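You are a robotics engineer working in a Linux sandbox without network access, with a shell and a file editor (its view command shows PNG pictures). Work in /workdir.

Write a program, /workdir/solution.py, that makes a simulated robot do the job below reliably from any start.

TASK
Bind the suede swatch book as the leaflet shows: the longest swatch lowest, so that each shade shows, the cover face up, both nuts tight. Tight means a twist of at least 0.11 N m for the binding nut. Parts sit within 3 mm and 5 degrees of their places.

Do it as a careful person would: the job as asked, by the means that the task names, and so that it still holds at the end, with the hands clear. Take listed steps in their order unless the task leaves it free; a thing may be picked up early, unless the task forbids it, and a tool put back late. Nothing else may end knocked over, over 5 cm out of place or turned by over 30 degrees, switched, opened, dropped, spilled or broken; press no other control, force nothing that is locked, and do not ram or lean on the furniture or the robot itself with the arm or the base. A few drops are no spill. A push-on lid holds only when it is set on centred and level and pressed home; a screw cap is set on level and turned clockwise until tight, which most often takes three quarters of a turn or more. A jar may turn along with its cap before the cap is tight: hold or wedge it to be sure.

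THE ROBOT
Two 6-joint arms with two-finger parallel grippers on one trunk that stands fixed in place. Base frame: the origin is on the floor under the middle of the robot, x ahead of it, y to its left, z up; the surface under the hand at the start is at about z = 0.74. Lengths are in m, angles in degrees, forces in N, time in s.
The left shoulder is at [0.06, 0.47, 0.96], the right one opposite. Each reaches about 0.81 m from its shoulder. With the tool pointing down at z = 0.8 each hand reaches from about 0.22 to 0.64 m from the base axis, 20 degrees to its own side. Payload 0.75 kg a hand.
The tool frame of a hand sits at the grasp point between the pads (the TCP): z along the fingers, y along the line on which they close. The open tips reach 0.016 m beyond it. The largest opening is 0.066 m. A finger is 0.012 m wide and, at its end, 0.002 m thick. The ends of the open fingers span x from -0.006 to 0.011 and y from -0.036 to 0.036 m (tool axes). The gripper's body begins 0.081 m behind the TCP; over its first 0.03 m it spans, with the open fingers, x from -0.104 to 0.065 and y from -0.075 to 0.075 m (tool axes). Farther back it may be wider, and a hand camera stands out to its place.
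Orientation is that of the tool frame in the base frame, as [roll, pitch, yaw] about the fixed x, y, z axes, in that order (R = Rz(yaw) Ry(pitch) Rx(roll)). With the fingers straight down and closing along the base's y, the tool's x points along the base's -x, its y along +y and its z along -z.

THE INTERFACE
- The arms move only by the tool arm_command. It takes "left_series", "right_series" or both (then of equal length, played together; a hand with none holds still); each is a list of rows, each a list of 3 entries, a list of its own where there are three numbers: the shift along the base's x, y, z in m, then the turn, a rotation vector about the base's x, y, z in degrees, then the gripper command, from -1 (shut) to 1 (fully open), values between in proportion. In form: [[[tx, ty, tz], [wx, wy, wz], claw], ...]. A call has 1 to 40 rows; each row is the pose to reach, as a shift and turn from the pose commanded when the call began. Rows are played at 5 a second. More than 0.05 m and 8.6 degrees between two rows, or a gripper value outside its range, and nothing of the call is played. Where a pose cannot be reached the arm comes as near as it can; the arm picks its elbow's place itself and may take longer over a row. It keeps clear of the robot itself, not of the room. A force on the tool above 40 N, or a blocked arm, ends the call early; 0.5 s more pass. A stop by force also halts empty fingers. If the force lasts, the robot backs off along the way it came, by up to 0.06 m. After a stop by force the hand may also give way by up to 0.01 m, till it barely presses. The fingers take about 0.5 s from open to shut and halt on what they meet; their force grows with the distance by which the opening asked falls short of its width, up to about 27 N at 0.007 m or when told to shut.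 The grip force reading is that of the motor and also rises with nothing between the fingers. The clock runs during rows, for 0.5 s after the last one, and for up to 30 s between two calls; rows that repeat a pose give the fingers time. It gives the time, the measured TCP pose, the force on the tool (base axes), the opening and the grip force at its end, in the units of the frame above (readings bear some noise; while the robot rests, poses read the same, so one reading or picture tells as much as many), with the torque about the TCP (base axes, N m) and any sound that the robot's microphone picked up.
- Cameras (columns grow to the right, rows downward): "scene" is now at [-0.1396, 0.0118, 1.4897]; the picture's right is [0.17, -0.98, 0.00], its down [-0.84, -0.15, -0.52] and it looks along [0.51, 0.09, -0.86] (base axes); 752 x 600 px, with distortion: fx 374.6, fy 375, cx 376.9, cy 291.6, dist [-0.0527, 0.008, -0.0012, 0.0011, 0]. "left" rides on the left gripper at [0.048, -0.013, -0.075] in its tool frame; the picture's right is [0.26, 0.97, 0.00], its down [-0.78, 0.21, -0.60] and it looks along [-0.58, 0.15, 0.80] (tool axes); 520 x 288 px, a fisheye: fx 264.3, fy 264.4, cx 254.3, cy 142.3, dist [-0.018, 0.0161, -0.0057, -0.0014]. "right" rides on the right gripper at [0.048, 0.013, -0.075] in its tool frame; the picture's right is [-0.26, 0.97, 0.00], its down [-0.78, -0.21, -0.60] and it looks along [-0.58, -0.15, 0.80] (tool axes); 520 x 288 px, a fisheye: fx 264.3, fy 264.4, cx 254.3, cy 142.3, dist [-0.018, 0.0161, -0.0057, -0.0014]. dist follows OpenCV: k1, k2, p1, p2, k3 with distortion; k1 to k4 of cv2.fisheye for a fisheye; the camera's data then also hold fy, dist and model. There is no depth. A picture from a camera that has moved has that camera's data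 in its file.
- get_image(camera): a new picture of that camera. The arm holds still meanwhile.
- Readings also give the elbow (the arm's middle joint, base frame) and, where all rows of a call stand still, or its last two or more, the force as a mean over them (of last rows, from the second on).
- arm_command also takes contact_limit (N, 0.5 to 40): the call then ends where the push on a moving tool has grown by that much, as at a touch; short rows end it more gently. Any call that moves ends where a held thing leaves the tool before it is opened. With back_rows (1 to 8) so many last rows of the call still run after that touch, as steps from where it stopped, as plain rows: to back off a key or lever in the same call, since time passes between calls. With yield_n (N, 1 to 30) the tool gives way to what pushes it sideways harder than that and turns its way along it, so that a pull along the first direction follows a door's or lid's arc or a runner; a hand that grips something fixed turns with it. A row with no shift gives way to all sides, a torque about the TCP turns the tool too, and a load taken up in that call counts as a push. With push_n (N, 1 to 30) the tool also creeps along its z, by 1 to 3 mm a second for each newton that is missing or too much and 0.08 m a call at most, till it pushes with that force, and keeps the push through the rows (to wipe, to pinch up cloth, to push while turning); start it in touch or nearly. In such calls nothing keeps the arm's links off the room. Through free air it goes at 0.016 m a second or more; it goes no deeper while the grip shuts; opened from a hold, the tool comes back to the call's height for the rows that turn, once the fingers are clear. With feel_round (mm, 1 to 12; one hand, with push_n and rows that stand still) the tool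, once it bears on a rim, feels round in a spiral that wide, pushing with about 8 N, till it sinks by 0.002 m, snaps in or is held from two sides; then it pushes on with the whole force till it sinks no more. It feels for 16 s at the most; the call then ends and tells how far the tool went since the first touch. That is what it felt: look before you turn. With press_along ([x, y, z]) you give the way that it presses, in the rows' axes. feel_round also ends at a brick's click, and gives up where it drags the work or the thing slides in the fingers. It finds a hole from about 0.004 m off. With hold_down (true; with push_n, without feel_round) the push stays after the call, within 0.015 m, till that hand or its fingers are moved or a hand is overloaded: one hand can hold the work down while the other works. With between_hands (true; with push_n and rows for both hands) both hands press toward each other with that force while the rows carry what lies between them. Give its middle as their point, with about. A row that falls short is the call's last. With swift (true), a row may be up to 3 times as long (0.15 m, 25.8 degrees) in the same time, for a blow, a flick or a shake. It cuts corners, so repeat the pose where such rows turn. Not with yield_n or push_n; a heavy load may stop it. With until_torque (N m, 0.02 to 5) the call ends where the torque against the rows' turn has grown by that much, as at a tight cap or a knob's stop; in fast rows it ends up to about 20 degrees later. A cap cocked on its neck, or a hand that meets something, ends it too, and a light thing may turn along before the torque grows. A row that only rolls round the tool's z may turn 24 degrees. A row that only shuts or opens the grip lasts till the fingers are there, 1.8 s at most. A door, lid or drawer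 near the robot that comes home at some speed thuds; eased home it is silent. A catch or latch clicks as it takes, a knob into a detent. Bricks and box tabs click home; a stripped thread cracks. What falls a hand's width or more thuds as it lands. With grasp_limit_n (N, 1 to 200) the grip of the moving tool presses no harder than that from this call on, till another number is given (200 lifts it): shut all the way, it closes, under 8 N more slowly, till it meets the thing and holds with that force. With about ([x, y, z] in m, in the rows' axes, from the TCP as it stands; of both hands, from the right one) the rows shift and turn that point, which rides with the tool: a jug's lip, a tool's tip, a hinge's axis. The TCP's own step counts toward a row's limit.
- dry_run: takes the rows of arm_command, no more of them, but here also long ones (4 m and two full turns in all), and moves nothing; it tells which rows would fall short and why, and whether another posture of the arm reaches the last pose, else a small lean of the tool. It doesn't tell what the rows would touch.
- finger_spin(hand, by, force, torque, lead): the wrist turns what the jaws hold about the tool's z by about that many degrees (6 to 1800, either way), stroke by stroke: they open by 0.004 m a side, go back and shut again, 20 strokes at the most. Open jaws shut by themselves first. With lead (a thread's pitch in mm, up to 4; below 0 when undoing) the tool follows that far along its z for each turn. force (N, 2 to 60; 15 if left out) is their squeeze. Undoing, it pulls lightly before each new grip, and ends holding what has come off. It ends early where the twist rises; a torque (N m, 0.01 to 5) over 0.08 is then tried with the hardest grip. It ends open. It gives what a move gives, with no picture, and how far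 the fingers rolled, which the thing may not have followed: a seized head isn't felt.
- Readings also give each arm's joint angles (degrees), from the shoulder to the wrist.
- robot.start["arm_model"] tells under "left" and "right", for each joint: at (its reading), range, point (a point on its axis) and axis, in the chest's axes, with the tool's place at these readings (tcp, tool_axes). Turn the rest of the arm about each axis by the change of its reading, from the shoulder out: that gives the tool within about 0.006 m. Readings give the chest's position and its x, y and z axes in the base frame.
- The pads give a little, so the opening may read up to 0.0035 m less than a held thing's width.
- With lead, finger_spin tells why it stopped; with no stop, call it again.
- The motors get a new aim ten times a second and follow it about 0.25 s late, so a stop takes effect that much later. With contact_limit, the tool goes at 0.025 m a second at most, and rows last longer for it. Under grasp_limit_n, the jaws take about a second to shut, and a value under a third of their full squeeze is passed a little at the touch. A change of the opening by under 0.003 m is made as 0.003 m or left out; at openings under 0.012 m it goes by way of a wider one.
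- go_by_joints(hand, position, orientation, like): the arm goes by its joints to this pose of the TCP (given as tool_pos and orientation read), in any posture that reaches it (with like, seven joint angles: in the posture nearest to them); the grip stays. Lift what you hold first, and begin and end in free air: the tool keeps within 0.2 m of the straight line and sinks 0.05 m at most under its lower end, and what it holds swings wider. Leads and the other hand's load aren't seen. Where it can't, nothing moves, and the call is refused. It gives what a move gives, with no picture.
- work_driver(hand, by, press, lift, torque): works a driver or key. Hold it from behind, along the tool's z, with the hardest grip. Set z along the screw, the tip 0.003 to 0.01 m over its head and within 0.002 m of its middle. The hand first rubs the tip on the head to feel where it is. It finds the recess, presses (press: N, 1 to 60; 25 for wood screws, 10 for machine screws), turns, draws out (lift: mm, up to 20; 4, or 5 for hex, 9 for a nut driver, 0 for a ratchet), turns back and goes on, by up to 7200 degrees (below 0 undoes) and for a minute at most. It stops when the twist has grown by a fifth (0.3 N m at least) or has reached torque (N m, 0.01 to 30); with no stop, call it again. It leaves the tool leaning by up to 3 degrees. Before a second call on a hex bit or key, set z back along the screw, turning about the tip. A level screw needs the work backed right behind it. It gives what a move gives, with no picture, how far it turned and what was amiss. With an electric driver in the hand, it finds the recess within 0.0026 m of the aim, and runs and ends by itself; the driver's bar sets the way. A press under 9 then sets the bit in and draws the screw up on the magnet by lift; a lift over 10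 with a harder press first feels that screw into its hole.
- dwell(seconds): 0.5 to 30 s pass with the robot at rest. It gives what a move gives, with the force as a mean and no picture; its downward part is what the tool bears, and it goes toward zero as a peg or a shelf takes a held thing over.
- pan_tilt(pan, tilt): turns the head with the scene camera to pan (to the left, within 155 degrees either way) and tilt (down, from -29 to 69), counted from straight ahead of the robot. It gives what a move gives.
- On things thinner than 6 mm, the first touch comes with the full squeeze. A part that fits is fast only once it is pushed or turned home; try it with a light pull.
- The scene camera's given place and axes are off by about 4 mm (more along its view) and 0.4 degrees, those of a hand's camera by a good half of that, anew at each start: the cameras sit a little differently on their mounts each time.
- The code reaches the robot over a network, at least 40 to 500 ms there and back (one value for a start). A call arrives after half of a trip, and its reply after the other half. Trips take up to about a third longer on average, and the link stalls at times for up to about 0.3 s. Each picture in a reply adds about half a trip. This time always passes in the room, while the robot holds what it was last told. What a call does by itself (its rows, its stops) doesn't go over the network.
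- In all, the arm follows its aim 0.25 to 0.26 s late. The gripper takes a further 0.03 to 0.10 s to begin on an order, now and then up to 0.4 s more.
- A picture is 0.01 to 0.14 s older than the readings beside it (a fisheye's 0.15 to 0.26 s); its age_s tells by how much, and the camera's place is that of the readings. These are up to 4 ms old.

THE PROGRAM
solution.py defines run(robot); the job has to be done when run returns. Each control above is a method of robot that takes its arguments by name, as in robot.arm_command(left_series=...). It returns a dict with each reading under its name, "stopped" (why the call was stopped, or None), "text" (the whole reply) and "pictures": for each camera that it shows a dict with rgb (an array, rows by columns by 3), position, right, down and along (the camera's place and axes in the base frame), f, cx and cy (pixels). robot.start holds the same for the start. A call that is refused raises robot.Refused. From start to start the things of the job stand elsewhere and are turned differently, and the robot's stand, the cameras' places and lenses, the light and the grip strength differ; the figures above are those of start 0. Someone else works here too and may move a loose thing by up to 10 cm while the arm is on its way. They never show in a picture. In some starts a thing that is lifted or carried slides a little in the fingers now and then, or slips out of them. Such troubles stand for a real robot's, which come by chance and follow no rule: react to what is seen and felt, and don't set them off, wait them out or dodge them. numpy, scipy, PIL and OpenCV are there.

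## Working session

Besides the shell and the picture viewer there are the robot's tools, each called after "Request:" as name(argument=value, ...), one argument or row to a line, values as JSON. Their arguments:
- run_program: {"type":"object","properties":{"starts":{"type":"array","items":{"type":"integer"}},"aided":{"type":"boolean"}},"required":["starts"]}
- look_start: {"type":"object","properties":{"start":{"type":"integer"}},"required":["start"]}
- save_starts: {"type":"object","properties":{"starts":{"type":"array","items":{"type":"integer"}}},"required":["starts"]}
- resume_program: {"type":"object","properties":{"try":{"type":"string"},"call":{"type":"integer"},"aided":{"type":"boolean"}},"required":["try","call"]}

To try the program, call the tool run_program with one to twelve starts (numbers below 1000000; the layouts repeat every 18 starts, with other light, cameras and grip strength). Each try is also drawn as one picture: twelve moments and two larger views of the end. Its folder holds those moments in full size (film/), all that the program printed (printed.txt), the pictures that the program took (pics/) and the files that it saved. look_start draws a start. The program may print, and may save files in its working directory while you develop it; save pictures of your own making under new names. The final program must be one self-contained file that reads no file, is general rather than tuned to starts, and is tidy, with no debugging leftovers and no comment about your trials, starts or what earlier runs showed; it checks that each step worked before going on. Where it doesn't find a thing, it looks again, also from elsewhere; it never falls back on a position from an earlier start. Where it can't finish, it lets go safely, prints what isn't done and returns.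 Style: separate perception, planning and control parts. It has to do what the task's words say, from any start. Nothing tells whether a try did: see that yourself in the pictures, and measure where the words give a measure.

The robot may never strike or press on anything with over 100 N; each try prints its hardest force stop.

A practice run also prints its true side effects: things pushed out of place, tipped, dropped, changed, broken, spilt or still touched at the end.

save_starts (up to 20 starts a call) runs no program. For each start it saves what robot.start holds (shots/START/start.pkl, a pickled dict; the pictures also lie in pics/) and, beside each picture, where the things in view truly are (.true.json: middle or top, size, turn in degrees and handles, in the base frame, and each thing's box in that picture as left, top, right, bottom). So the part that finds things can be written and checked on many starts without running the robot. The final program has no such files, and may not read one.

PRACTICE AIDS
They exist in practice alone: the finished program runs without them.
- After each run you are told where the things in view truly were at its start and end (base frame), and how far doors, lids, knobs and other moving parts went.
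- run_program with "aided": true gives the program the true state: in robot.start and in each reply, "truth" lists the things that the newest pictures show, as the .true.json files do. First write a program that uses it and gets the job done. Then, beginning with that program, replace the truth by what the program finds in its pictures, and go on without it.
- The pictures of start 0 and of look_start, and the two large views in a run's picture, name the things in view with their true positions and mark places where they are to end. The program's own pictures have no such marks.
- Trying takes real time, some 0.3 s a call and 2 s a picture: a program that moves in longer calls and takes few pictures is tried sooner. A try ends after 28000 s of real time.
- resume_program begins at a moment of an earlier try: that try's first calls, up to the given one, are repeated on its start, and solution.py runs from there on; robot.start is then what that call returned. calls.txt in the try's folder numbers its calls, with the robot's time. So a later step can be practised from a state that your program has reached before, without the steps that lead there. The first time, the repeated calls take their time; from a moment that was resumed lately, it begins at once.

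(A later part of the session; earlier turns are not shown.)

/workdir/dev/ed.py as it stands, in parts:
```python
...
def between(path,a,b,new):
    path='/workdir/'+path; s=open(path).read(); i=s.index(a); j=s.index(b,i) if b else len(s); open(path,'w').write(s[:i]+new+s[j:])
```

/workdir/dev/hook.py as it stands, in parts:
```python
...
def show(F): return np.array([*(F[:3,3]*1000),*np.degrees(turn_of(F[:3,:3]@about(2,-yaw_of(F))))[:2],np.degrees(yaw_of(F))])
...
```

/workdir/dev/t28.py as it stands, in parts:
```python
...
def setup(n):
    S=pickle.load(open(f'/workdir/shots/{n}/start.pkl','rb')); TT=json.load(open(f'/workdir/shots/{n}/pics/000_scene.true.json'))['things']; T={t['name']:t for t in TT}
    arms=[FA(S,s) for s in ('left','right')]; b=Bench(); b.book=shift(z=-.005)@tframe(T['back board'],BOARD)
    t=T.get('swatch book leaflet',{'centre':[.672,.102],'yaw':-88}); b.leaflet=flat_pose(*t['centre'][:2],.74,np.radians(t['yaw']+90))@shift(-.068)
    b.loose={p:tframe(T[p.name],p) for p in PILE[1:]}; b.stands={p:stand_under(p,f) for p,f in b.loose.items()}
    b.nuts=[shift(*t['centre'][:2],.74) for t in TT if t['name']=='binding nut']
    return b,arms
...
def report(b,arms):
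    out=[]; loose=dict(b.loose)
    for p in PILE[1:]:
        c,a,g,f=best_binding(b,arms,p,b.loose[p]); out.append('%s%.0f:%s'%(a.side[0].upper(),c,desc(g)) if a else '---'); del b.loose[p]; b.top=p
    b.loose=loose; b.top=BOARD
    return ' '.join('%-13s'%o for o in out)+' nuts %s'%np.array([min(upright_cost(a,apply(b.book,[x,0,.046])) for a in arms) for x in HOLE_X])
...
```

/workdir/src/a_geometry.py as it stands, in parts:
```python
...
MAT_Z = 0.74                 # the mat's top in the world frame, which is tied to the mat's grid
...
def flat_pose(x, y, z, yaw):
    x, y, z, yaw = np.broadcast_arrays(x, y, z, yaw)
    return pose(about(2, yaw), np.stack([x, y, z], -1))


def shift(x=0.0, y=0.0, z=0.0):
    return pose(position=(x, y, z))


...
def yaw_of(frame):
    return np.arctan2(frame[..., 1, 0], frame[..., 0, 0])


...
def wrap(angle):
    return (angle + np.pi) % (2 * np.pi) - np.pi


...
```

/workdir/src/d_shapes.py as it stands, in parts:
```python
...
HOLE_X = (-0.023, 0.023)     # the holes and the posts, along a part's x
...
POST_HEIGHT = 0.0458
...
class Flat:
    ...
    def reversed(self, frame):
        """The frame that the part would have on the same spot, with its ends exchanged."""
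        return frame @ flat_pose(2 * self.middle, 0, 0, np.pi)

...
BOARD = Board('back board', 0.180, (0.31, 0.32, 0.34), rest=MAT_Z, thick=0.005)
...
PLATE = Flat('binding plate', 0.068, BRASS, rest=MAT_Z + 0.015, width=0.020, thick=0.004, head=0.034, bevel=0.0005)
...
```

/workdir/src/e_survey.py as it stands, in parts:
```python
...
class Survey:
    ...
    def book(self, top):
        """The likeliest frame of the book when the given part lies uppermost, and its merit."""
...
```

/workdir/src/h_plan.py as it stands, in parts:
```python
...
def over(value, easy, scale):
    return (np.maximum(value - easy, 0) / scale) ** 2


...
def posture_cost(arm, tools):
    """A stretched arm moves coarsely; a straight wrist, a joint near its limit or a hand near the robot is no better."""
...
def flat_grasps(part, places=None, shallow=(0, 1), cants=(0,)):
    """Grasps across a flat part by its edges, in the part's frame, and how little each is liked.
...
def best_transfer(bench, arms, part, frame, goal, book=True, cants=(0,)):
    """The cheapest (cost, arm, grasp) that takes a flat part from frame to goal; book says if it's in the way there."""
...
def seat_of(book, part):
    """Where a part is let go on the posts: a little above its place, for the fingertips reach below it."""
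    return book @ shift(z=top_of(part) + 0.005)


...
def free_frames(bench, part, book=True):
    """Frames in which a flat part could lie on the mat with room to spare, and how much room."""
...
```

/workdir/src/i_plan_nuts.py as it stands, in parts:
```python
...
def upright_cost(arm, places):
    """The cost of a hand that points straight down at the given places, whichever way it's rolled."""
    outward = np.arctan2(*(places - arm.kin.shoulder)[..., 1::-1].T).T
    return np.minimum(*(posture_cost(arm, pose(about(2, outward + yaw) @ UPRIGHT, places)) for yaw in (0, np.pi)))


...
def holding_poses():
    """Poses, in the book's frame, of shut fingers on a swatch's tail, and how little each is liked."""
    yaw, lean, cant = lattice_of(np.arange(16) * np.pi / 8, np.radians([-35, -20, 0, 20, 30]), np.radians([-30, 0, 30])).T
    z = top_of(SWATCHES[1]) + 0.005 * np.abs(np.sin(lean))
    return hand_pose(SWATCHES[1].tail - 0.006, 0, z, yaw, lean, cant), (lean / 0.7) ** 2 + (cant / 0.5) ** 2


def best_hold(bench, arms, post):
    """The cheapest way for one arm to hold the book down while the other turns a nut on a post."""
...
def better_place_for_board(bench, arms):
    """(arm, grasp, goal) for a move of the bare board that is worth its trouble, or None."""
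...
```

```bash
cd /workdir/dev; cat > t65.py <<'E'
from t28 import *
b,arms=setup(11); b.loose={}; b.top=PLATE; b.stands={}; b.nuts=[]
for x,y in ((.306,.1),(.34,.136),(.39,.1),(.378,.244),(.438,.208)):
    out='%.0f %.0f:'%(x*1000,y*1000)
    for yaw in range(-150,-44,10):
        b.book=flat_pose(x,y,MAT_Z,np.radians(yaw)); hs=[best_hold(b,arms,p) for p in (0,1)]
        out+=' %d:%s'%(yaw,'/'.join('%.0f'%h.cost for h in hs))
    print(out)
E
python t65.py; grep -n "stock book\|lay_down\|=====" ../runs/058_start11/trace.txt | head -30 | cut -c1-200
```

```text
306 100: -150:inf/inf -140:183/250 -130:6/249 -120:3/183 -110:2/6 -100:2/6 -90:1/6 -80:1/6 -70:1/8 -60:1/14 -50:1/8
340 136: -150:22/250 -140:5/249 -130:2/182 -120:2/6 -110:2/5 -100:1/5 -90:1/5 -80:1/6 -70:1/7 -60:1/9 -50:2/14
390 100: -150:4/248 -140:2/183 -130:2/6 -120:2/5 -110:1/5 -100:1/5 -90:1/5 -80:1/6 -70:1/7 -60:1/9 -50:2/14
378 244: -150:5/252 -140:3/154 -130:3/7 -120:2/5 -110:2/5 -100:2/5 -90:3/7 -80:3/7 -70:4/8 -60:65/254 -50:inf/inf
438 208: -150:2/5 -140:2/5 -130:2/4 -120:1/5 -110:2/5 -100:2/6 -90:2/7 -80:3/7 -70:4/8 -60:inf/inf -50:inf/inf
1:===== _get_ready t=4.3
3:stock book [343.2 100.3  55.0] brown [ 465.2 -116.6  759.2  -87.4] red [403.0 364.9 759.2 -83.1] orange [ 315.5 -123.6  759.2  -87.4] beige [551.8 381.6 759.2 -82.8] green [328.6 356.6 759.2 -83.0] 
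7:===== _bindbrown t=68.6
19:lay_down left t=96 stretch 0.482
53:===== _bindred t=164.2
95:===== _bindorange t=239.8
126:===== _bindbeige t=293.2
160:===== _bindgreen t=346.9
190:===== _bindblue t=391.7
225:===== _bindgrey t=464.6
264:===== _bindfront t=539.9
291:===== _bindbinding t=588.4
325:===== _fasten0 t=644.3
337:lay_down left t=678 stretch 0.507
368:stock book [ 410.0  119.0 -140.6] nuts [516.0  86.0] [358.0 144.0]
522:===== _fasten1 t=1106.2
530:lay_down left t=1126 stretch 0.534
543:stock book [ 394.0  105.0 -140.9] nuts [468.0 144.0]
1890:stock book [ 427.0   53.0 -163.7] nuts
1930:===== _stand_down t=3679.9
```

```bash
cd /workdir/dev; cat > /tmp/e.py <<'E'
from ed import *
between('src/i_plan_nuts.py','def book_costs(','def better_place_for_board','''def fastening_costs(arms, books):
    """How awkward it would be to hold the book and turn both nuts, for each of the given frames of the book."""
    poses, liking = holding_poses()
    away = poses[:, 0, 2] < -0.45
    holding = [(liking[away] + 0.5 * posture_cost(arm, books[:, None] @ poses[away])).min(1) for arm in arms]
    total = 0
    for x in HOLE_X:
        tips = (books @ shift(x, 0, POST_HEIGHT + 0.015))[:, :3, 3]
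        pairs = [3 * upright_cost(turner, tips) + hold for turner, hold in zip(arms, holding[::-1])]
        total += np.minimum(np.minimum(*pairs), 90)
    return total


def book_costs(bench, arms, books):
    """How awkward the rest of the job would be with the book in each of the given frames, or nudged out of it."""
    total = np.mean([fastening_costs(arms, books @ flat_pose(0, 0, 0, yaw)) for yaw in np.radians([-15, 0, 15])], 0)
    for part, frame in bench.loose.items():
        grasps, liking = flat_grasps(part, [-0.012, min(part.middle, 0.04)], [0])
        cheapest = np.full(len(books), 14.0)
        for arm in arms:
            ends = [frame, part.reversed(frame)] if part is PLATE else [frame]
            taking = liking + 0.5 * np.min([posture_cost(arm, end @ grasps) for end in ends], 0)
            able = taking < 10
            if able.any():
                placing = posture_cost(arm, seat_of(books, part)[:, None] @ grasps[able])
                cheapest = np.minimum(cheapest, (taking[able] + placing).min(1))
        total += cheapest
    return total


''')
E
cp /tmp/e.py e_tmp.py; python e_tmp.py; rm e_tmp.py; sed -n 1,30p ed.py; grep -n "def fastening_costs" -A32 ../src/i_plan_nuts.py | tail -8
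cat > t66.py <<'E'
from t28 import *
for n in range(18):
    b,arms=setup(n); t0=time.time(); m=better_place_for_board(b,arms); t1=time.time()-t0
    if m: b.book=m[2]@shift(z=-.005)
    out='%2d %s %s %s %.1fs'%(n,' '.join(x.split(':')[0] for x in report(b,arms).split()[:9]),show(b.book)[[0,1,5]].round().astype(int),'moved' if m else '',t1)
    b.loose={}; b.top=PLATE; B=b.book
    for d in (-15,0,15):
        b.book=B@flat_pose(0,0,0,np.radians(d)); out+=' '+'/'.join('%.0f'%best_hold(b,arms,p).cost for p in (0,1))
    print(out)
E
python t66.py
```

```text
def sub(path,a,b,n=1):
    path='/workdir/'+path; s=open(path).read(); assert s.count(a)>=1,(path,a); open(path,'w').write(s.replace(a,b) if n==0 else s.replace(a,b,n))
def between(path,a,b,new):
    path='/workdir/'+path; s=open(path).read(); i=s.index(a); j=s.index(b,i) if b else len(s); open(path,'w').write(s[:i]+new+s[j:])
167-                cheapest = np.minimum(cheapest, (taking[able] + placing).min(1))
168-        total += cheapest
169-    return total
170-
171-
172-def better_place_for_board(bench, arms):
173-    """(arm, grasp, goal) for a move of the bare board that is worth its trouble, or None."""
174-    board = bench.book @ shift(z=BOARD.thick)
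 0 R2 L0 L1 L0 L0 R1 L0 R2 L1 [ 342  100 -105] moved 2.5s 2/7 1/6 1/6
 1 R1 L1 R1 L2 L1 R5 L1 R0 L3 [366 -56  75] moved 1.9s 1/11 1/9 1/7
 2 L3 L0 L1 L1 L0 R4 L0 L1 L1 [ 365  161 -102]  1.8s 2/5 1/5 1/6
 3 R3 L1 L2 L0 L1 R7 L0 R2 L2 [382 103 -90]  1.7s 1/5 1/6 1/6
 4 R3 L0 L2 L0 L2 R1 L0 L2 L2 [ 342  124 -105] moved 2.0s 3/7 1/7 1/6
 5 R2 L0 L1 L0 L0 R2 L0 R2 L1 [ 390  100 -105] moved 2.5s 2/6 1/6 1/6
 6 R1 L1 R1 L2 L0 R1 L0 R0 L3 [306 -56  75] moved 2.5s 1/14 1/6 1/6
 7 R1 L0 R3 L1 L1 R1 L0 R1 L2 [306 100 -75] moved 3.0s 1/8 1/8 1/14
 8 R1 L0 R2 L0 L0 R2 L0 R1 L2 [306 100 -75] moved 2.6s 1/6 1/8 1/14
 9 R3 L0 L1 L0 L0 R2 L0 R4 L1 [ 354  124 -105] moved 2.6s 2/5 1/6 1/6
10 L2 L0 L1 L0 L0 R3 L0 L1 L0 [ 378  136 -105] moved 1.9s 2/6 1/6 1/6
11 L2 L0 L1 L0 L0 R3 L0 L2 L0 [ 342  136 -105] moved 2.7s 2/6 1/6 1/6
12 R1 L1 R2 L0 L1 R1 L0 R1 L1 [306 100 -75] moved 3.7s 1/7 1/8 1/14
13 L1 L0 L0 L0 L0 --- L0 L0 L5 [ 438  208 -105] moved 1.6s 1/5 2/6 2/7
14 R1 L0 R2 L0 L1 R2 L0 R1 L3 [306 100 -75] moved 2.2s 1/6 1/8 1/14
15 R4 L0 L1 L0 L0 R3 L0 R4 L4 [ 366  148 -105] moved 3.2s 2/5 1/6 1/6
16 L1 L0 L1 L0 L0 --- L0 L0 L0 [ 378  244 -120] moved 1.5s 3/154 2/6 2/6
17 R2 L0 L1 L0 L1 R1 L0 R2 L4 [ 378  100 -105] moved 2.7s 2/5 1/7 1/6
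```

```bash
cd /workdir/dev; cat > e_tmp.py <<'E'
from ed import *
between('src/i_plan_nuts.py','def better_place_for_board',None,'''def drift_cost(bench, arms, book):
    """What the holds for both nuts cost at worst, should the book have been nudged out of the given frame by then."""
    closed, costs = copy.copy(bench), []
    closed.top, closed.loose, closed.nuts = PLATE, {}, []
    for yaw in np.radians([-15, 15]):
        closed.book = book @ flat_pose(0, 0, 0, yaw)
        costs.append(sum(best_hold(closed, arms, post).cost for post in (0, 1)))
    return min(max(costs), 60) / 4


def better_place_for_board(bench, arms):
    """(arm, grasp, goal) for a move of the bare board that is worth its trouble, or None."""
    board = bench.book @ shift(z=BOARD.thick)
    frames, room = free_frames(bench, BOARD, book=False)
    books = frames @ shift(z=-BOARD.thick)
    moves = np.linalg.norm((books - bench.book)[:, :2, 3], axis=1) / 0.1 + np.abs(wrap(yaw_of(books) - yaw_of(board))) / 2
    costs = book_costs(bench, arms, books) + moves + over(-room, -0.025, 0.01)
    best, least = None, book_costs(bench, arms, bench.book[None])[0] + drift_cost(bench, arms, bench.book) - 8
    for index in np.argsort(costs)[:40]:
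        if costs[index] + 2 < least:
            cost, arm, grasp = best_transfer(bench, arms, BOARD, board, frames[index], book=False)
            total = costs[index] + drift_cost(bench, arms, books[index]) if cost < 11 else np.inf
            if total < least:
                best, least = (arm, grasp, frames[index]), total
    return best
''')
E
python e_tmp.py; rm e_tmp.py; python t66.py
```

```text
 0 R2 L1 L1 L0 L0 R1 L0 R2 L1 [ 354  100 -105] moved 4.4s 2/5 1/6 1/6
 1 R1 L1 R0 L1 L1 R4 L1 R0 L3 [378 -68  90] moved 5.9s 1/8 1/7 1/6
 2 L3 L0 L1 L1 L0 R4 L0 L1 L1 [ 365  161 -102]  2.2s 2/5 1/5 1/6
 3 R3 L1 L2 L0 L1 R7 L0 R2 L2 [382 103 -90]  2.3s 1/5 1/6 1/6
 4 R3 L0 L3 L0 L2 R2 L0 L2 L2 [ 342  136 -105] moved 4.0s 2/6 1/6 1/6
 5 R2 L0 L1 L0 L0 R2 L0 R2 L1 [ 390  100 -105] moved 3.9s 2/6 1/6 1/6
 6 R1 L1 L2 L0 L1 R1 L0 R1 L3 [ 354   76 -105] moved 14.7s 2/6 1/6 1/6
 7 R1 L1 L3 L1 L1 R1 L0 R1 L1 [330 100 -90] moved 5.6s 1/6 1/7 1/7
 8 R1 L0 R2 L0 L0 R2 L0 R1 L1 [318 100 -90] moved 5.7s 2/6 1/6 1/8
 9 R3 L0 L1 L0 L0 R2 L0 R4 L1 [ 354  124 -105] moved 3.7s 2/5 1/6 1/6
10 L2 L0 L1 L0 L0 R3 L0 L1 L0 [ 378  136 -105] moved 3.0s 2/6 1/6 1/6
11 L2 L0 L1 L0 L0 R3 L0 L2 L0 [ 342  136 -105] moved 3.2s 2/6 1/6 1/6
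12 R2 L0 L1 L0 L0 R2 L0 R1 L1 [ 378   88 -105] moved 5.5s 2/6 1/6 1/7
13 L1 L0 L0 L0 L0 --- L0 L0 L5 [ 438  208 -105] moved 1.9s 1/5 2/6 2/7
14 R2 L0 L1 L0 L1 R2 L0 R1 L1 [ 342  112 -105] moved 4.6s 2/6 1/6 1/6
15 R4 L0 L1 L0 L0 R3 L0 R4 L4 [ 366  148 -105] moved 4.5s 2/5 1/6 1/6
16 L1 L0 L1 L0 L0 --- L0 L0 L0 [ 390  244 -105] moved 4.0s 2/6 2/6 3/8
17 R2 L0 L1 L0 L1 R1 L0 R2 L4 [ 378  100 -105] moved 3.9s 2/5 1/7 1/6
```

```bash
cd /workdir; sed -n '/===== _fasten/,$p' runs/058_start9/trace.txt | grep -v "roll " | cut -c1-150 | sed -n 1,150p
```

```text
===== _fasten0 t=714.6
hold_book
    glide z24.5 [ 1.4  0.6 -0.6  0.2  0.3  0.4] F [-0.2 -0.4  2.1]
    glide z18.5 [ 1.5  0.6 -0.4  0.1  0.4  0.4] F [-0.3 -0.5  2.9]
    glide z14.5 [ 1.0  0.3 -0.8  0.2  0.2  0.3] F [-1.8 -1.8  3.4]
take left t=722 stretch 0.341
  find_nut v99  [-1.5  0.4  0.0 -0.0  0.0 -0.0] 0.68 0.82 nan nan nan nan
  find_nut v100  [-0.2 -0.0 -0.0 -0.0 -0.0  0.0] 0.72 0.75 nan nan nan nan
    glide z9.0 [ 0.6 -0.1  0.0 -0.2 -0.1  0.1] F [-2.1  0.6  1.7]
    glide z4.0 [ 0.5  0.1  0.7 -0.2 -0.1  0.2] F [-1.5  0.6  1.9]
    glide z0.0 [ 0.6 -0.0  0.3 -0.2 -0.1  0.2] F [-1.1  1.2  2.4]
  find_nut v101  [ 0.3  0.2 -0.0  0.0 -0.0 -0.0] 0.90 0.67 nan nan nan nan
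start_on_post
  find_book v102 binding plate [ 2.1 -0.4  0.0  0.0  0.0  0.2] 0.66 0.95 0.66 0.89 0.47 0.74
_enter_post
  find_nut v103  [ 0.1 -0.1 -0.1  0.0 -0.0 -0.0] 0.96 0.64 nan nan nan nan
    glide z56.8 [ 0.7 -1.6 -0.6 -0.2  0.0  0.1] F [-0.5  1.7  1.9]
    glide z51.8 [ 0.8  0.7 -0.8  0.5  0.0 -0.2] F [-3.2  2.9  2.1]
    glide z47.8 [-0.4 -1.6  1.3 -0.0  0.3  0.0] F [ 1.1 -1.4  2.1]
    glide z56.8 [ 1.3  1.6 -2.0  0.7 -0.1  0.2] F [-3.5  3.5  1.5]
    glide z51.8 [ 1.2  1.1 -0.5  0.6 -0.1  0.2] F [-3.1  3.8  2.0]
    glide z47.8 [ 1.0  0.8 -0.4  0.7 -0.1  0.2] F [-3.2  3.8  0.9]
    glide z56.8 [-0.8 -1.0  1.1  0.2  0.2  0.2] F [-1.7  1.2  1.5]
    glide z51.8 [-0.3 -0.6  0.8  0.5  0.0  0.1] F [-1.7  1.1  1.6]
    glide z47.8 [-0.2 -1.0  0.0  0.5 -0.0 -0.1] F [-1.5  2.6  1.5]
    glide z42.8 [-0.3 -1.3  1.1  0.5 -0.1 -0.1] F [-1.2  0.6  3.7]
 -> _enter_post True
tighten
  find_book v105 binding plate [ 0.5 -1.1  0.0  0.0  0.0  1.3] 0.71 0.71 0.67 0.64 nan 0.35
  find_nut_on_post v105  [ -0.6   0.6  -2.9   0.0   0.0 105.4] 0.71 0.68 nan nan nan nan
  left 5.2 off post [0.7 0.4] holder [-0.3  0.6  0.8]
    glide z45.9 [-0.3  0.9 -1.2  0.2  0.6  0.5] F [-3.7  3.4  1.5]
    glide z42.9 [ 0.3 -0.4  0.8 -0.2  0.4  0.1] F [-1.8  1.6  1.6]
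  find_book v107 binding plate [ 0.2 -2.6  0.0  0.0  0.0  1.2] 0.53 0.70 0.63 0.67 nan 0.39
  find_nut_on_post v107  [ -0.6   0.5  -3.8   0.0   0.0 104.1] 0.72 0.70 nan nan nan nan
  left 4.3 off post [0.6 0.5] holder [-0.3  0.6  0.8]
    glide z45.0 [-0.5  1.7 -0.7  0.0  0.9  0.2] F [-1.6  3.8  2.1]
    glide z42.0 [ 0.7  0.2  1.2 -0.3  0.6  0.3] F [-0.6  0.3  3.6]
    glide z42.0 [ 0.1  0.1  0.5 -0.4  0.8  0.3] F [-0.1 -0.5  1.7]
  find_book v109 binding plate [ 0.2 -1.8  0.0  0.0  0.0  0.8] 0.72 0.65 0.65 0.68 nan 0.47
  find_nut_on_post v109  [ -0.7   0.6  -4.6   0.0   0.0 103.3] 0.68 0.70 nan nan nan nan
  left 3.5 off post [0.8 0.5] holder [-0.0  0.7  0.8]
    glide z44.2 [0.6 1.5 1.4 0.1 0.1 0.1] F [1.1 1.1 2.3]
    glide z41.2 [-0.7  0.5  0.3 -0.3  0.4  0.2] F [-1.7  0.9  1.1]
  find_book v111 binding plate [ 0.1 -0.9  0.0  0.0  0.0  0.5] 0.70 0.70 0.69 0.67 nan 0.42
  find_nut_on_post v111  [ -0.7   0.5  -5.5   0.0   0.0 102.8] 0.73 0.66 nan nan nan nan
  left 2.6 off post [0.7 0.5] holder [0.1 0.7 1.0]
    glide z43.3 [-0.3  0.9 -0.1  0.2  0.4 -0.1] F [-1.7  2.5  1.6]
    glide z40.3 [-0.0 -0.8 -0.0 -0.2  0.4 -0.1] F [-2.9  1.6  1.4]
  find_book v113 binding plate [ 0.2 -1.8  0.0  0.0  0.0  1.0] 0.61 0.64 0.68 0.78 nan 0.36
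  find_nut_on_post v113  [ -0.7   0.2  -6.3   0.0   0.0 101.8] 0.71 0.63 nan nan nan nan
  left 1.8 off post [0.4 0.7] holder [-0.1  0.8  1.1]
    glide z42.5 [ 0.6  0.4 -0.2  0.1  0.5  0.2] F [-1.3  2.3  2.6]
    glide z39.5 [1.1 0.7 1.4 0.1 0.3 0.2] F [-0.4  0.7  2.7]
    glide z39.5 [0.9 0.6 0.3 0.1 0.4 0.2] F [0.8 0.0 0.6]
  find_book v115 binding plate [ 0.0 -1.1  0.0  0.0  0.0  0.6] 0.63 0.65 0.68 0.76 nan 0.36
  find_nut_on_post v115  [ -0.8   0.2  -7.1   0.0   0.0 101.2] 0.75 0.64 nan nan nan nan
  left 1.0 off post [0.4 0.7] holder [-0.1  0.8  1.1]
_wrench
    glide z41.7 [ 1.7  0.8  1.1 -0.1  0.6  0.2] F [ 1.7 -1.4  2.0]
    glide z38.7 [ 1.2  0.1 -0.1 -0.3  0.9 -0.3] F [-0.1 -0.2  2.0]
    glide z38.7 [ 1.5  0.6 -0.1 -0.2  0.8  0.1] F [ 4.5 -4.8 -1.5]
    glide z38.7 [ 0.4  0.9 -0.3 -0.1  1.0  0.0] F [ 1.4 -1.2 -1.2]
 -> _wrench 0.065
  find_book v117 binding plate [ 0.1 -1.3  0.0  0.0  0.0  0.7] 0.64 0.67 0.68 0.72 nan 0.35
  find_nut_on_post v117  [ -0.8   0.4  -7.9   0.0   0.0 100.5] 0.67 0.58 nan nan nan nan
  left 0.2 off post [0.5 0.7] holder [-0.0  0.8  0.8]
_wrench
    glide z40.9 [ 0.8 -0.6  0.3 -0.2  1.6  0.0] F [-2.1  1.5  1.2]
    glide z37.9 [ 0.2 -0.5 -0.8 -0.3  1.9 -0.0] F [-2.4  2.2  1.1]
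 -> _wrench 0.21
  find_book v119 binding plate [-0.0  0.1  0.0  0.0  0.0 -0.5] 0.66 0.70 0.63 0.77 nan 0.34
  find_nut_on_post v119  [ -0.8   0.8  -8.2   0.0   0.0 101.0] 0.70 0.51 nan nan nan nan
  left -0.1 off post [1.0 0.6] holder [0.7 0.7 0.8]
_wrench
    glide z40.6 [ 0.5  0.6  0.5  0.7  1.1 -0.1] F [-1.2 -0.3  1.1]
    glide z37.6 [-1.0 -0.9 -1.3  0.3  1.6  0.0] F [-1.4  3.2  1.9]
    glide z37.6 [-0.1  0.4  0.3  0.6  1.3 -0.1] F [ 4.0 -4.0 -3.6]
 -> _wrench 0.22
  find_book v121 binding plate [-0.1  0.9  0.0  0.0  0.0 -0.5] 0.66 0.70 0.64 0.72 nan 0.37
  find_nut_on_post v121  [ -0.7   0.6  -8.1   0.0   0.0 101.5] 0.71 0.59 nan nan nan nan
  left -0.0 off post [0.8 0.6] holder [0.7 0.7 0.8]
===== _fasten1 t=1093.5
take left t=1084 stretch 0.341
  find_nut v122  [-3.1  1.3 -0.0  0.0  0.0  0.0] 0.72 0.72 nan nan nan nan
  find_nut v123  [-0.1 -0.1 -0.0 -0.0  0.0 -0.0] 0.72 0.43 nan nan nan nan
    glide z9.0 [ 1.1  1.1 -1.5 -0.0 -0.3  0.2] F [-0.2  0.5  1.7]
    glide z4.0 [ 0.8  0.6  0.9 -0.2 -0.3  0.1] F [-0.1 -0.5  2.6]
    glide z-0.0 [ 0.5  0.3  0.5 -0.3 -0.3  0.1] F [ 2.2 -0.6  2.9]
  find_nut v124  [-0.7  0.0 -0.0  0.0  0.0  0.0] 0.46 0.55 nan nan nan nan
lay_down left t=1118 stretch 0.566
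  find_nut v125  [-0.1 -0.5 -0.0 -0.0  0.0 -0.0] 0.51 0.73 nan nan nan nan
    glide z8.0 [ 0.1 -1.6 -1.9 -0.3 -0.2 -0.1] F [-1.7  0.5  2.7]
    glide z3.0 [-0.3 -0.6 -0.8 -0.1 -0.1 -0.1] F [-1.8  0.7  3.3]
    glide z0.0 [ 0.6 -1.6 -0.1 -0.3 -0.3 -0.0] F [-4.6  3.1  4.2]
hold_book
    glide z24.5 [-1.3  1.1  1.4 -0.5  0.2 -0.5] F [ 0.0 -0.5  2.4]
    glide z18.5 [-1.6  0.4  0.4 -0.5  0.1 -0.2] F [-1.6 -1.9  3.7]
    glide z14.5 [ 0.2 -0.9 -0.4 -0.3  0.5 -0.3] F [-2.4 -3.4  5.4]
take left t=1155 stretch 0.343
  find_nut v127  [-2.7 -0.4 -0.0 -0.0  0.0 -0.0] 0.70 0.84 nan nan nan nan
  find_nut v128  [ 0.1 -0.1 -0.0  0.0  0.0 -0.0] 0.79 0.75 nan nan nan nan
    glide z9.0 [ 0.7  0.7  0.1  0.0 -0.2  0.0] F [-2.4  2.8  1.5]
    glide z4.0 [ 1.0 -0.1  0.8 -0.3 -0.3  0.2] F [-0.1 -0.9  2.5]
    glide z-0.0 [ 0.5 -0.3  1.0 -0.3 -0.3  0.1] F [ 1.6 -0.9  1.5]
  find_nut v129  [ 0.6 -0.8  0.0 -0.0 -0.0 -0.0] 0.93 0.82 nan nan nan nan
start_on_post
  find_book v130 binding plate [-1.0 -0.2  0.0  0.0  0.0  0.2] 0.88 0.80 0.85 0.80 nan 0.37
_enter_post
  find_nut v131  [ 0.1  0.1 -0.0  0.0  0.0  0.0] 0.81 0.76 nan nan nan nan
    glide z56.8 [ 0.9  0.9 -0.1  0.9 -0.3  0.2] F [1.0 0.5 2.7]
    glide z51.8 [0.1 1.0 0.0 1.0 0.0 0.3] F [-0.4 -0.1  2.4]
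    glide z47.8 [0.0 0.8 0.6 1.0 0.0 0.3] F [-0.3 -0.4  2.2]
    glide z56.8 [ 0.5 -0.6  0.1 -0.2  0.2  0.2] F [ 0.5 -1.0  2.6]
    glide z51.8 [-1.7  1.5 -2.0  0.4  0.9  0.2] F [-3.6  3.5  1.7]
    glide z47.8 [-1.0  1.1 -0.4  0.3  0.8  0.2] F [-1.6  1.7  3.3]
    glide z56.8 [-0.4 -0.0 -0.5  0.1  0.2  0.2] F [-1.5  1.5  2.1]
    glide z51.8 [ 0.2 -0.4 -0.3  0.0  0.1  0.1] F [-0.5 -0.3  1.4]
    glide z47.8 [ 0.6 -0.6  0.1 -0.0 -0.0  0.1] F [ 0.9 -0.9  2.6]
    glide z42.8 [-0.2  0.2  2.7  0.2  0.2  0.1] F [-2.0  3.1  3.7]
 -> _enter_post False
  find_book v132 binding plate [-0.1  0.0  0.0  0.0  0.0  0.2] 0.88 0.80 0.84 0.81 nan 0.30
_enter_post
  find_nut v133  [ 0.9 -1.0 -0.1  0.0  0.0  0.0] 0.79 0.28 nan nan nan nan
    glide z56.8 [ 0.0  1.0 -0.5  0.6  0.4  0.4] F [-0.3  0.9  2.5]
    glide z51.8 [-1.3  0.5 -0.1  0.6  0.8 -0.1] F [-1.8 -0.3  1.8]
    glide z47.8 [-0.9  0.5 -0.2  0.6  0.8  0.1] F [-1.1  0.8  2.5]
    glide z56.8 [-0.2  0.8 -1.3  0.3  0.1 -0.0] F [-0.4  1.3  1.2]
    glide z51.8 [ 0.0  0.2 -0.4  0.2  0.2  0.1] F [-1.0  1.3  1.1]
    glide z47.8 [-0.0  0.1 -0.1  0.2  0.2  0.1] F [-0.3  0.6  2.0]
    glide z42.8 [ 0.9 -0.7  4.6 -0.0 -0.0 -0.0] F [-1.5  1.3  8.0]
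 -> _enter_post False
  find_book v134 binding plate [ 0.1 -0.0  0.0  0.0  0.0  0.1] 0.92 0.81 0.80 0.86 nan 0.54
_enter_post
  find_nut v135  [ 0.3  0.3 -0.1  0.0  0.0  0.0] 0.83 0.25 nan nan nan nan
    glide z56.8 [-1.2  2.6 -1.8  0.6  0.3 -0.1] F [-3.7  4.1  1.4]
    glide z51.8 [ 0.4 -0.7 -0.4 -0.2 -0.2 -0.1] F [ 1.2 -1.6  1.9]
    glide z47.8 [ 0.9 -0.8  1.4 -0.3 -0.3 -0.1] F [ 1.4 -1.1  1.8]
    glide z56.8 [ 0.2  0.5  0.2  0.1 -0.0 -0.2] F [-0.7  0.3  1.4]
    glide z51.8 [-0.4  0.4 -0.5  0.2  0.2 -0.0] F [0.2 0.8 2.2]
    glide z47.8 [-0.4  0.6 -0.1  0.3  0.3  0.0] F [-0.9  1.4  2.0]
    glide z42.8 [ 0.4 -0.2  4.5  0.1  0.1  0.0] F [-1.4  2.9  9.5]
 -> _enter_post False
  find_book v136 binding plate [0.1 0.1 0.0 0.0 0.0 0.0] 0.91 0.81 0.84 0.87 nan 0.50
_enter_post
  find_nut v137  [ 0.2  0.1 -0.1  0.0  0.0  0.0] 0.90 0.35 nan nan nan nan
    glide z56.8 [-0.1  2.1 -0.9 -0.0 -0.0  0.1] F [-1.1  3.1  2.8]
    glide z51.8 [-0.4  0.2  0.2 -0.4  0.1  0.3] F [-1.2 -0.1  1.1]
    glide z47.8 [-0.2  0.1  0.4 -0.4  0.1  0.2] F [-0.8  1.2  1.5]
    glide z42.8 [ 1.1 -1.1  4.6 -0.7 -0.2  0.2] F [-0.5  0.8  9.5]
```

```bash
cd /workdir; sed -n '325,372p;522,548p' runs/058_start11/trace.txt | cut -c1-220; cat runs/058_start11/printed.txt | head -20
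```

```text
===== _fasten0 t=644.3
take left t=644 stretch 0.504
  find_nut v96  [-2.8  0.7 -0.0  0.0 -0.0 -0.0] 0.69 0.68 nan nan nan nan
  find_nut v97  [-0.3  0.0 -0.0  0.0  0.0  0.0] 0.70 0.63 nan nan nan nan
    glide z9.0 [ 0.4  0.4 -1.0  0.1  0.2  0.3] F [-4.3  7.7  2.1]
    glide z4.0 [ 0.7 -0.8  0.5  0.0  0.2 -0.3] F [-2.2  2.4  1.0]
    glide z-0.0 [-0.2 -1.1  2.4 -0.0  0.5  0.0] F [-0.9  0.1  2.9]
  find_nut v98  [ 0.3  0.0 -0.0  0.0  0.0  0.0] 0.63 0.69 nan nan nan nan
    glide z9.0 [-0.1  1.6 -1.4  0.9 -0.2  0.3] F [-4.0  7.5  1.9]
    glide z4.0 [ 0.4 -0.3  0.7  0.4 -0.4  0.2] F [-1.6  4.6  2.3]
    glide z-0.0 [ 0.4 -0.9  1.5  0.4 -0.4  0.0] F [-2.1  4.7  3.7]
  find_nut v99  [ 0.5  0.1  0.0  0.0 -0.0 -0.0] 0.66 0.58 nan nan nan nan
lay_down left t=678 stretch 0.507
  find_nut v100  [-0.2  0.2 -0.0 -0.0  0.0 -0.0] 0.76 0.62 nan nan nan nan
    glide z8.0 [-0.9  0.7  0.8  0.1  0.1 -0.1] F [-1.7  1.0  1.9]
    glide z3.0 [ 0.7  0.2 -0.5 -0.1 -0.3  0.1] F [-3.3  3.7  2.3]
    glide z0.0 [-0.2  0.4 -0.4 -0.1 -0.1  0.1] F [-1.6  2.1  2.2]
hold_book
    glide z24.9 [-0.7  1.5 -0.5 -1.0 -0.4  0.2] F [-0.5 -3.9  2.2]
    glide z18.9 [-0.8  0.0 -0.3 -0.8 -0.4  0.1] F [-1.5 -3.2  3.3]
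    glide z14.9 [-0.8  0.3 -0.2 -0.8 -0.4 -0.0] F [-2.0 -6.9  4.3]
take left t=710 stretch 0.343
  find_nut v102  [-0.7 -1.2 -0.0  0.0  0.0 -0.0] 0.81 0.57 nan nan nan nan
  find_nut v103  [-0.1  0.0 -0.0 -0.0 -0.0  0.0] 0.77 0.63 nan nan nan nan
    glide z9.0 [ 1.1 -1.3  2.8 -0.2 -0.1  0.0] F [-2.9  1.7  7.1]
    glide z4.0 [ 1.5 -2.1  7.3 -0.2 -0.0  0.0] F [-7.4  7.5 15.0]
    glide z-0.0 [ 2.4 -3.2 11.1 -0.3 -0.1  0.0] F [-7.4  9.2 21.5]
  find_nut v104  [ 0.0 -0.1 -0.0  0.0 -0.0  0.0] 0.80 0.60 nan nan nan nan
    glide z9.0 [-0.4  0.6 -1.3  0.1 -0.1 -0.2] F [-1.9  1.8  2.6]
    glide z4.0 [-1.1  0.8 -1.4  0.2  0.2  0.1] F [-2.0  1.9  2.7]
    glide z-0.0 [-0.5  0.4  2.2  0.0  0.1 -0.3] F [-2.3  3.1  8.1]
  find_nut v105  [-0.0  0.0 -0.0 -0.0 -0.0  0.0] 0.78 0.63 nan nan nan nan
    glide z8.9 [ 1.0 -0.6 -0.6 -0.0 -0.1 -0.1] F [-1.8  1.4  2.5]
    glide z3.9 [-1.2  0.7 -1.4  0.4  0.5 -0.0] F [-5.2  5.2  4.9]
    glide z-0.1 [-1.0  0.3  2.2  0.3  0.5 -0.1] F [-5.5  5.2  9.9]
  find_nut v106  [ 0.1 -0.1 -0.0 -0.0 -0.0  0.0] 0.75 0.62 nan nan nan nan
    glide z8.9 [ 0.4  0.7 -1.8  0.4 -0.0 -0.1] F [-1.8  1.9  3.3]
    glide z3.9 [-0.5  0.1 -0.5  0.1  0.2  0.0] F [-2.8  3.1  4.0]
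    glide z-0.1 [-0.2 -0.7  3.1 -0.1  0.2 -0.2] F [-3.9  2.9 10.2]
  SETBACK the fingers do not get down beside the nut
 ! take Setback('the fingers do not get down beside the nut')
##### afresh t=761.4 back 367 83 763 y-139 t0; brown 369 84 748 y-140 t0; red 373 88 751 y-140 t0; orange 377 92 754 y-140 t0; beige 382 96 758 y-140 t0; green 387 100 761 y-140 t0; blue 392 104 765 y-140 t0; grey 395 10
  survey v107 binding 0.77 nuts 0.90
stock book [ 410.0  119.0 -140.6] nuts [516.0  86.0] [358.0 144.0]
  find_book v109 binding plate [ 3.6  2.9  0.0  0.0  0.0 -1.7] 0.72 0.86 0.90 0.85 nan nan
  find_nut_on_post v109  NONE 0.24 0.25 nan nan nan nan
  find_nut_on_post v109  NONE 0.31 0.27 nan nan nan nan
hold_book
===== _fasten1 t=1106.2
take left t=1097 stretch 0.341
  find_nut v132  [-1.2 -0.4  0.0 -0.0 -0.0  0.0] 0.67 0.75 nan nan nan nan
  find_nut v133  [-0.1 -0.2 -0.0 -0.0  0.0 -0.0] 0.76 0.73 nan nan nan nan
    glide z9.0 [-0.5  1.6 -0.8  0.2 -0.0 -0.1] F [-6.1  4.6  2.1]
    glide z4.0 [-0.4 -1.0 -0.9 -0.5 -0.0  0.1] F [-2.2  1.1  1.9]
    glide z-0.0 [ 0.2 -1.1  0.0 -0.5 -0.2  0.1] F [-5.2  4.3  1.6]
  find_nut v134  [ 0.9 -1.3  0.0 -0.0 -0.0  0.0] 0.77 0.56 nan nan nan nan
lay_down left t=1126 stretch 0.534
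  find_nut v135  [ 0.1  0.2 -0.0 -0.0  0.0 -0.0] 0.83 0.48 nan nan nan nan
    glide z8.0 [-1.4  0.9 -0.3  0.1  0.1 -0.1] F [-3.8  1.4  3.3]
    glide z3.0 [-1.0 -0.1  0.3 -0.1 -0.0 -0.1] F [-5.3  3.1  1.8]
    glide z0.0 [-1.5 -0.2 -0.0 -0.1  0.1 -0.0] F [-5.7  3.2  1.6]
hold_book
    glide z24.9 [ 0.3  2.8 -0.6 -1.0  0.5  0.4] F [ 0.4 -1.7  2.8]
    glide z18.9 [-0.4  0.3 -0.1 -0.5  0.3  0.8] F [-0.2 -3.8  2.8]
    glide z14.9 [-1.0 -0.4 -0.3 -0.3  0.3  0.7] F [-1.3 -8.0  3.5]
  SETBACK the right arm did not finish its move: right hand out of reach, approached as far as the arm can
 ! hold_book Setback('the right arm did not finish its move: right hand out of reach, approached as far as the arm can')
##### afresh t=1167.9 back 359 84 763 y-140 t0; brown 361 85 748 y-140 t0; red 365 89 751 y-140 t0; orange 370 92 755 y-140 t0; beige 374 97 758 y-140 t0; green 379 100 762 y-140 t0; blue 384 104 765 y-140 t0; grey 388 1
  survey v137 binding 0.77 nuts 0.99
stock book [ 394.0  105.0 -140.9] nuts [468.0 144.0]
  find_book v139 binding plate [ 2.4 -1.5  0.0  0.0  0.0  1.8] 0.67 0.59 0.59 0.76 nan nan
  find_nut_on_post v139  NONE 0.24 0.25 nan nan nan nan
hold_book
    glide z24.5 [ 0.2  1.1  1.1 -0.3 -0.0  0.3] F [-1.9 -3.1  3.9]
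    glide z18.5 [ 1.1  0.5  0.1 -0.2  0.2  0.2] F [-0.7 -2.2  2.6]
Setback: the fingers do not get down beside the nut.
  at t=761.4
Setback: the right arm did not finish its move: right hand out of reach, approached as far as the arm can.
  at t=1167.9
Setback: the left arm did not finish its move: stopped in row 3 (left hand): the held thing left the tool; the commanded pose is now the measured one.
  at t=3547.1
The book is bound and both nuts are tight.
```

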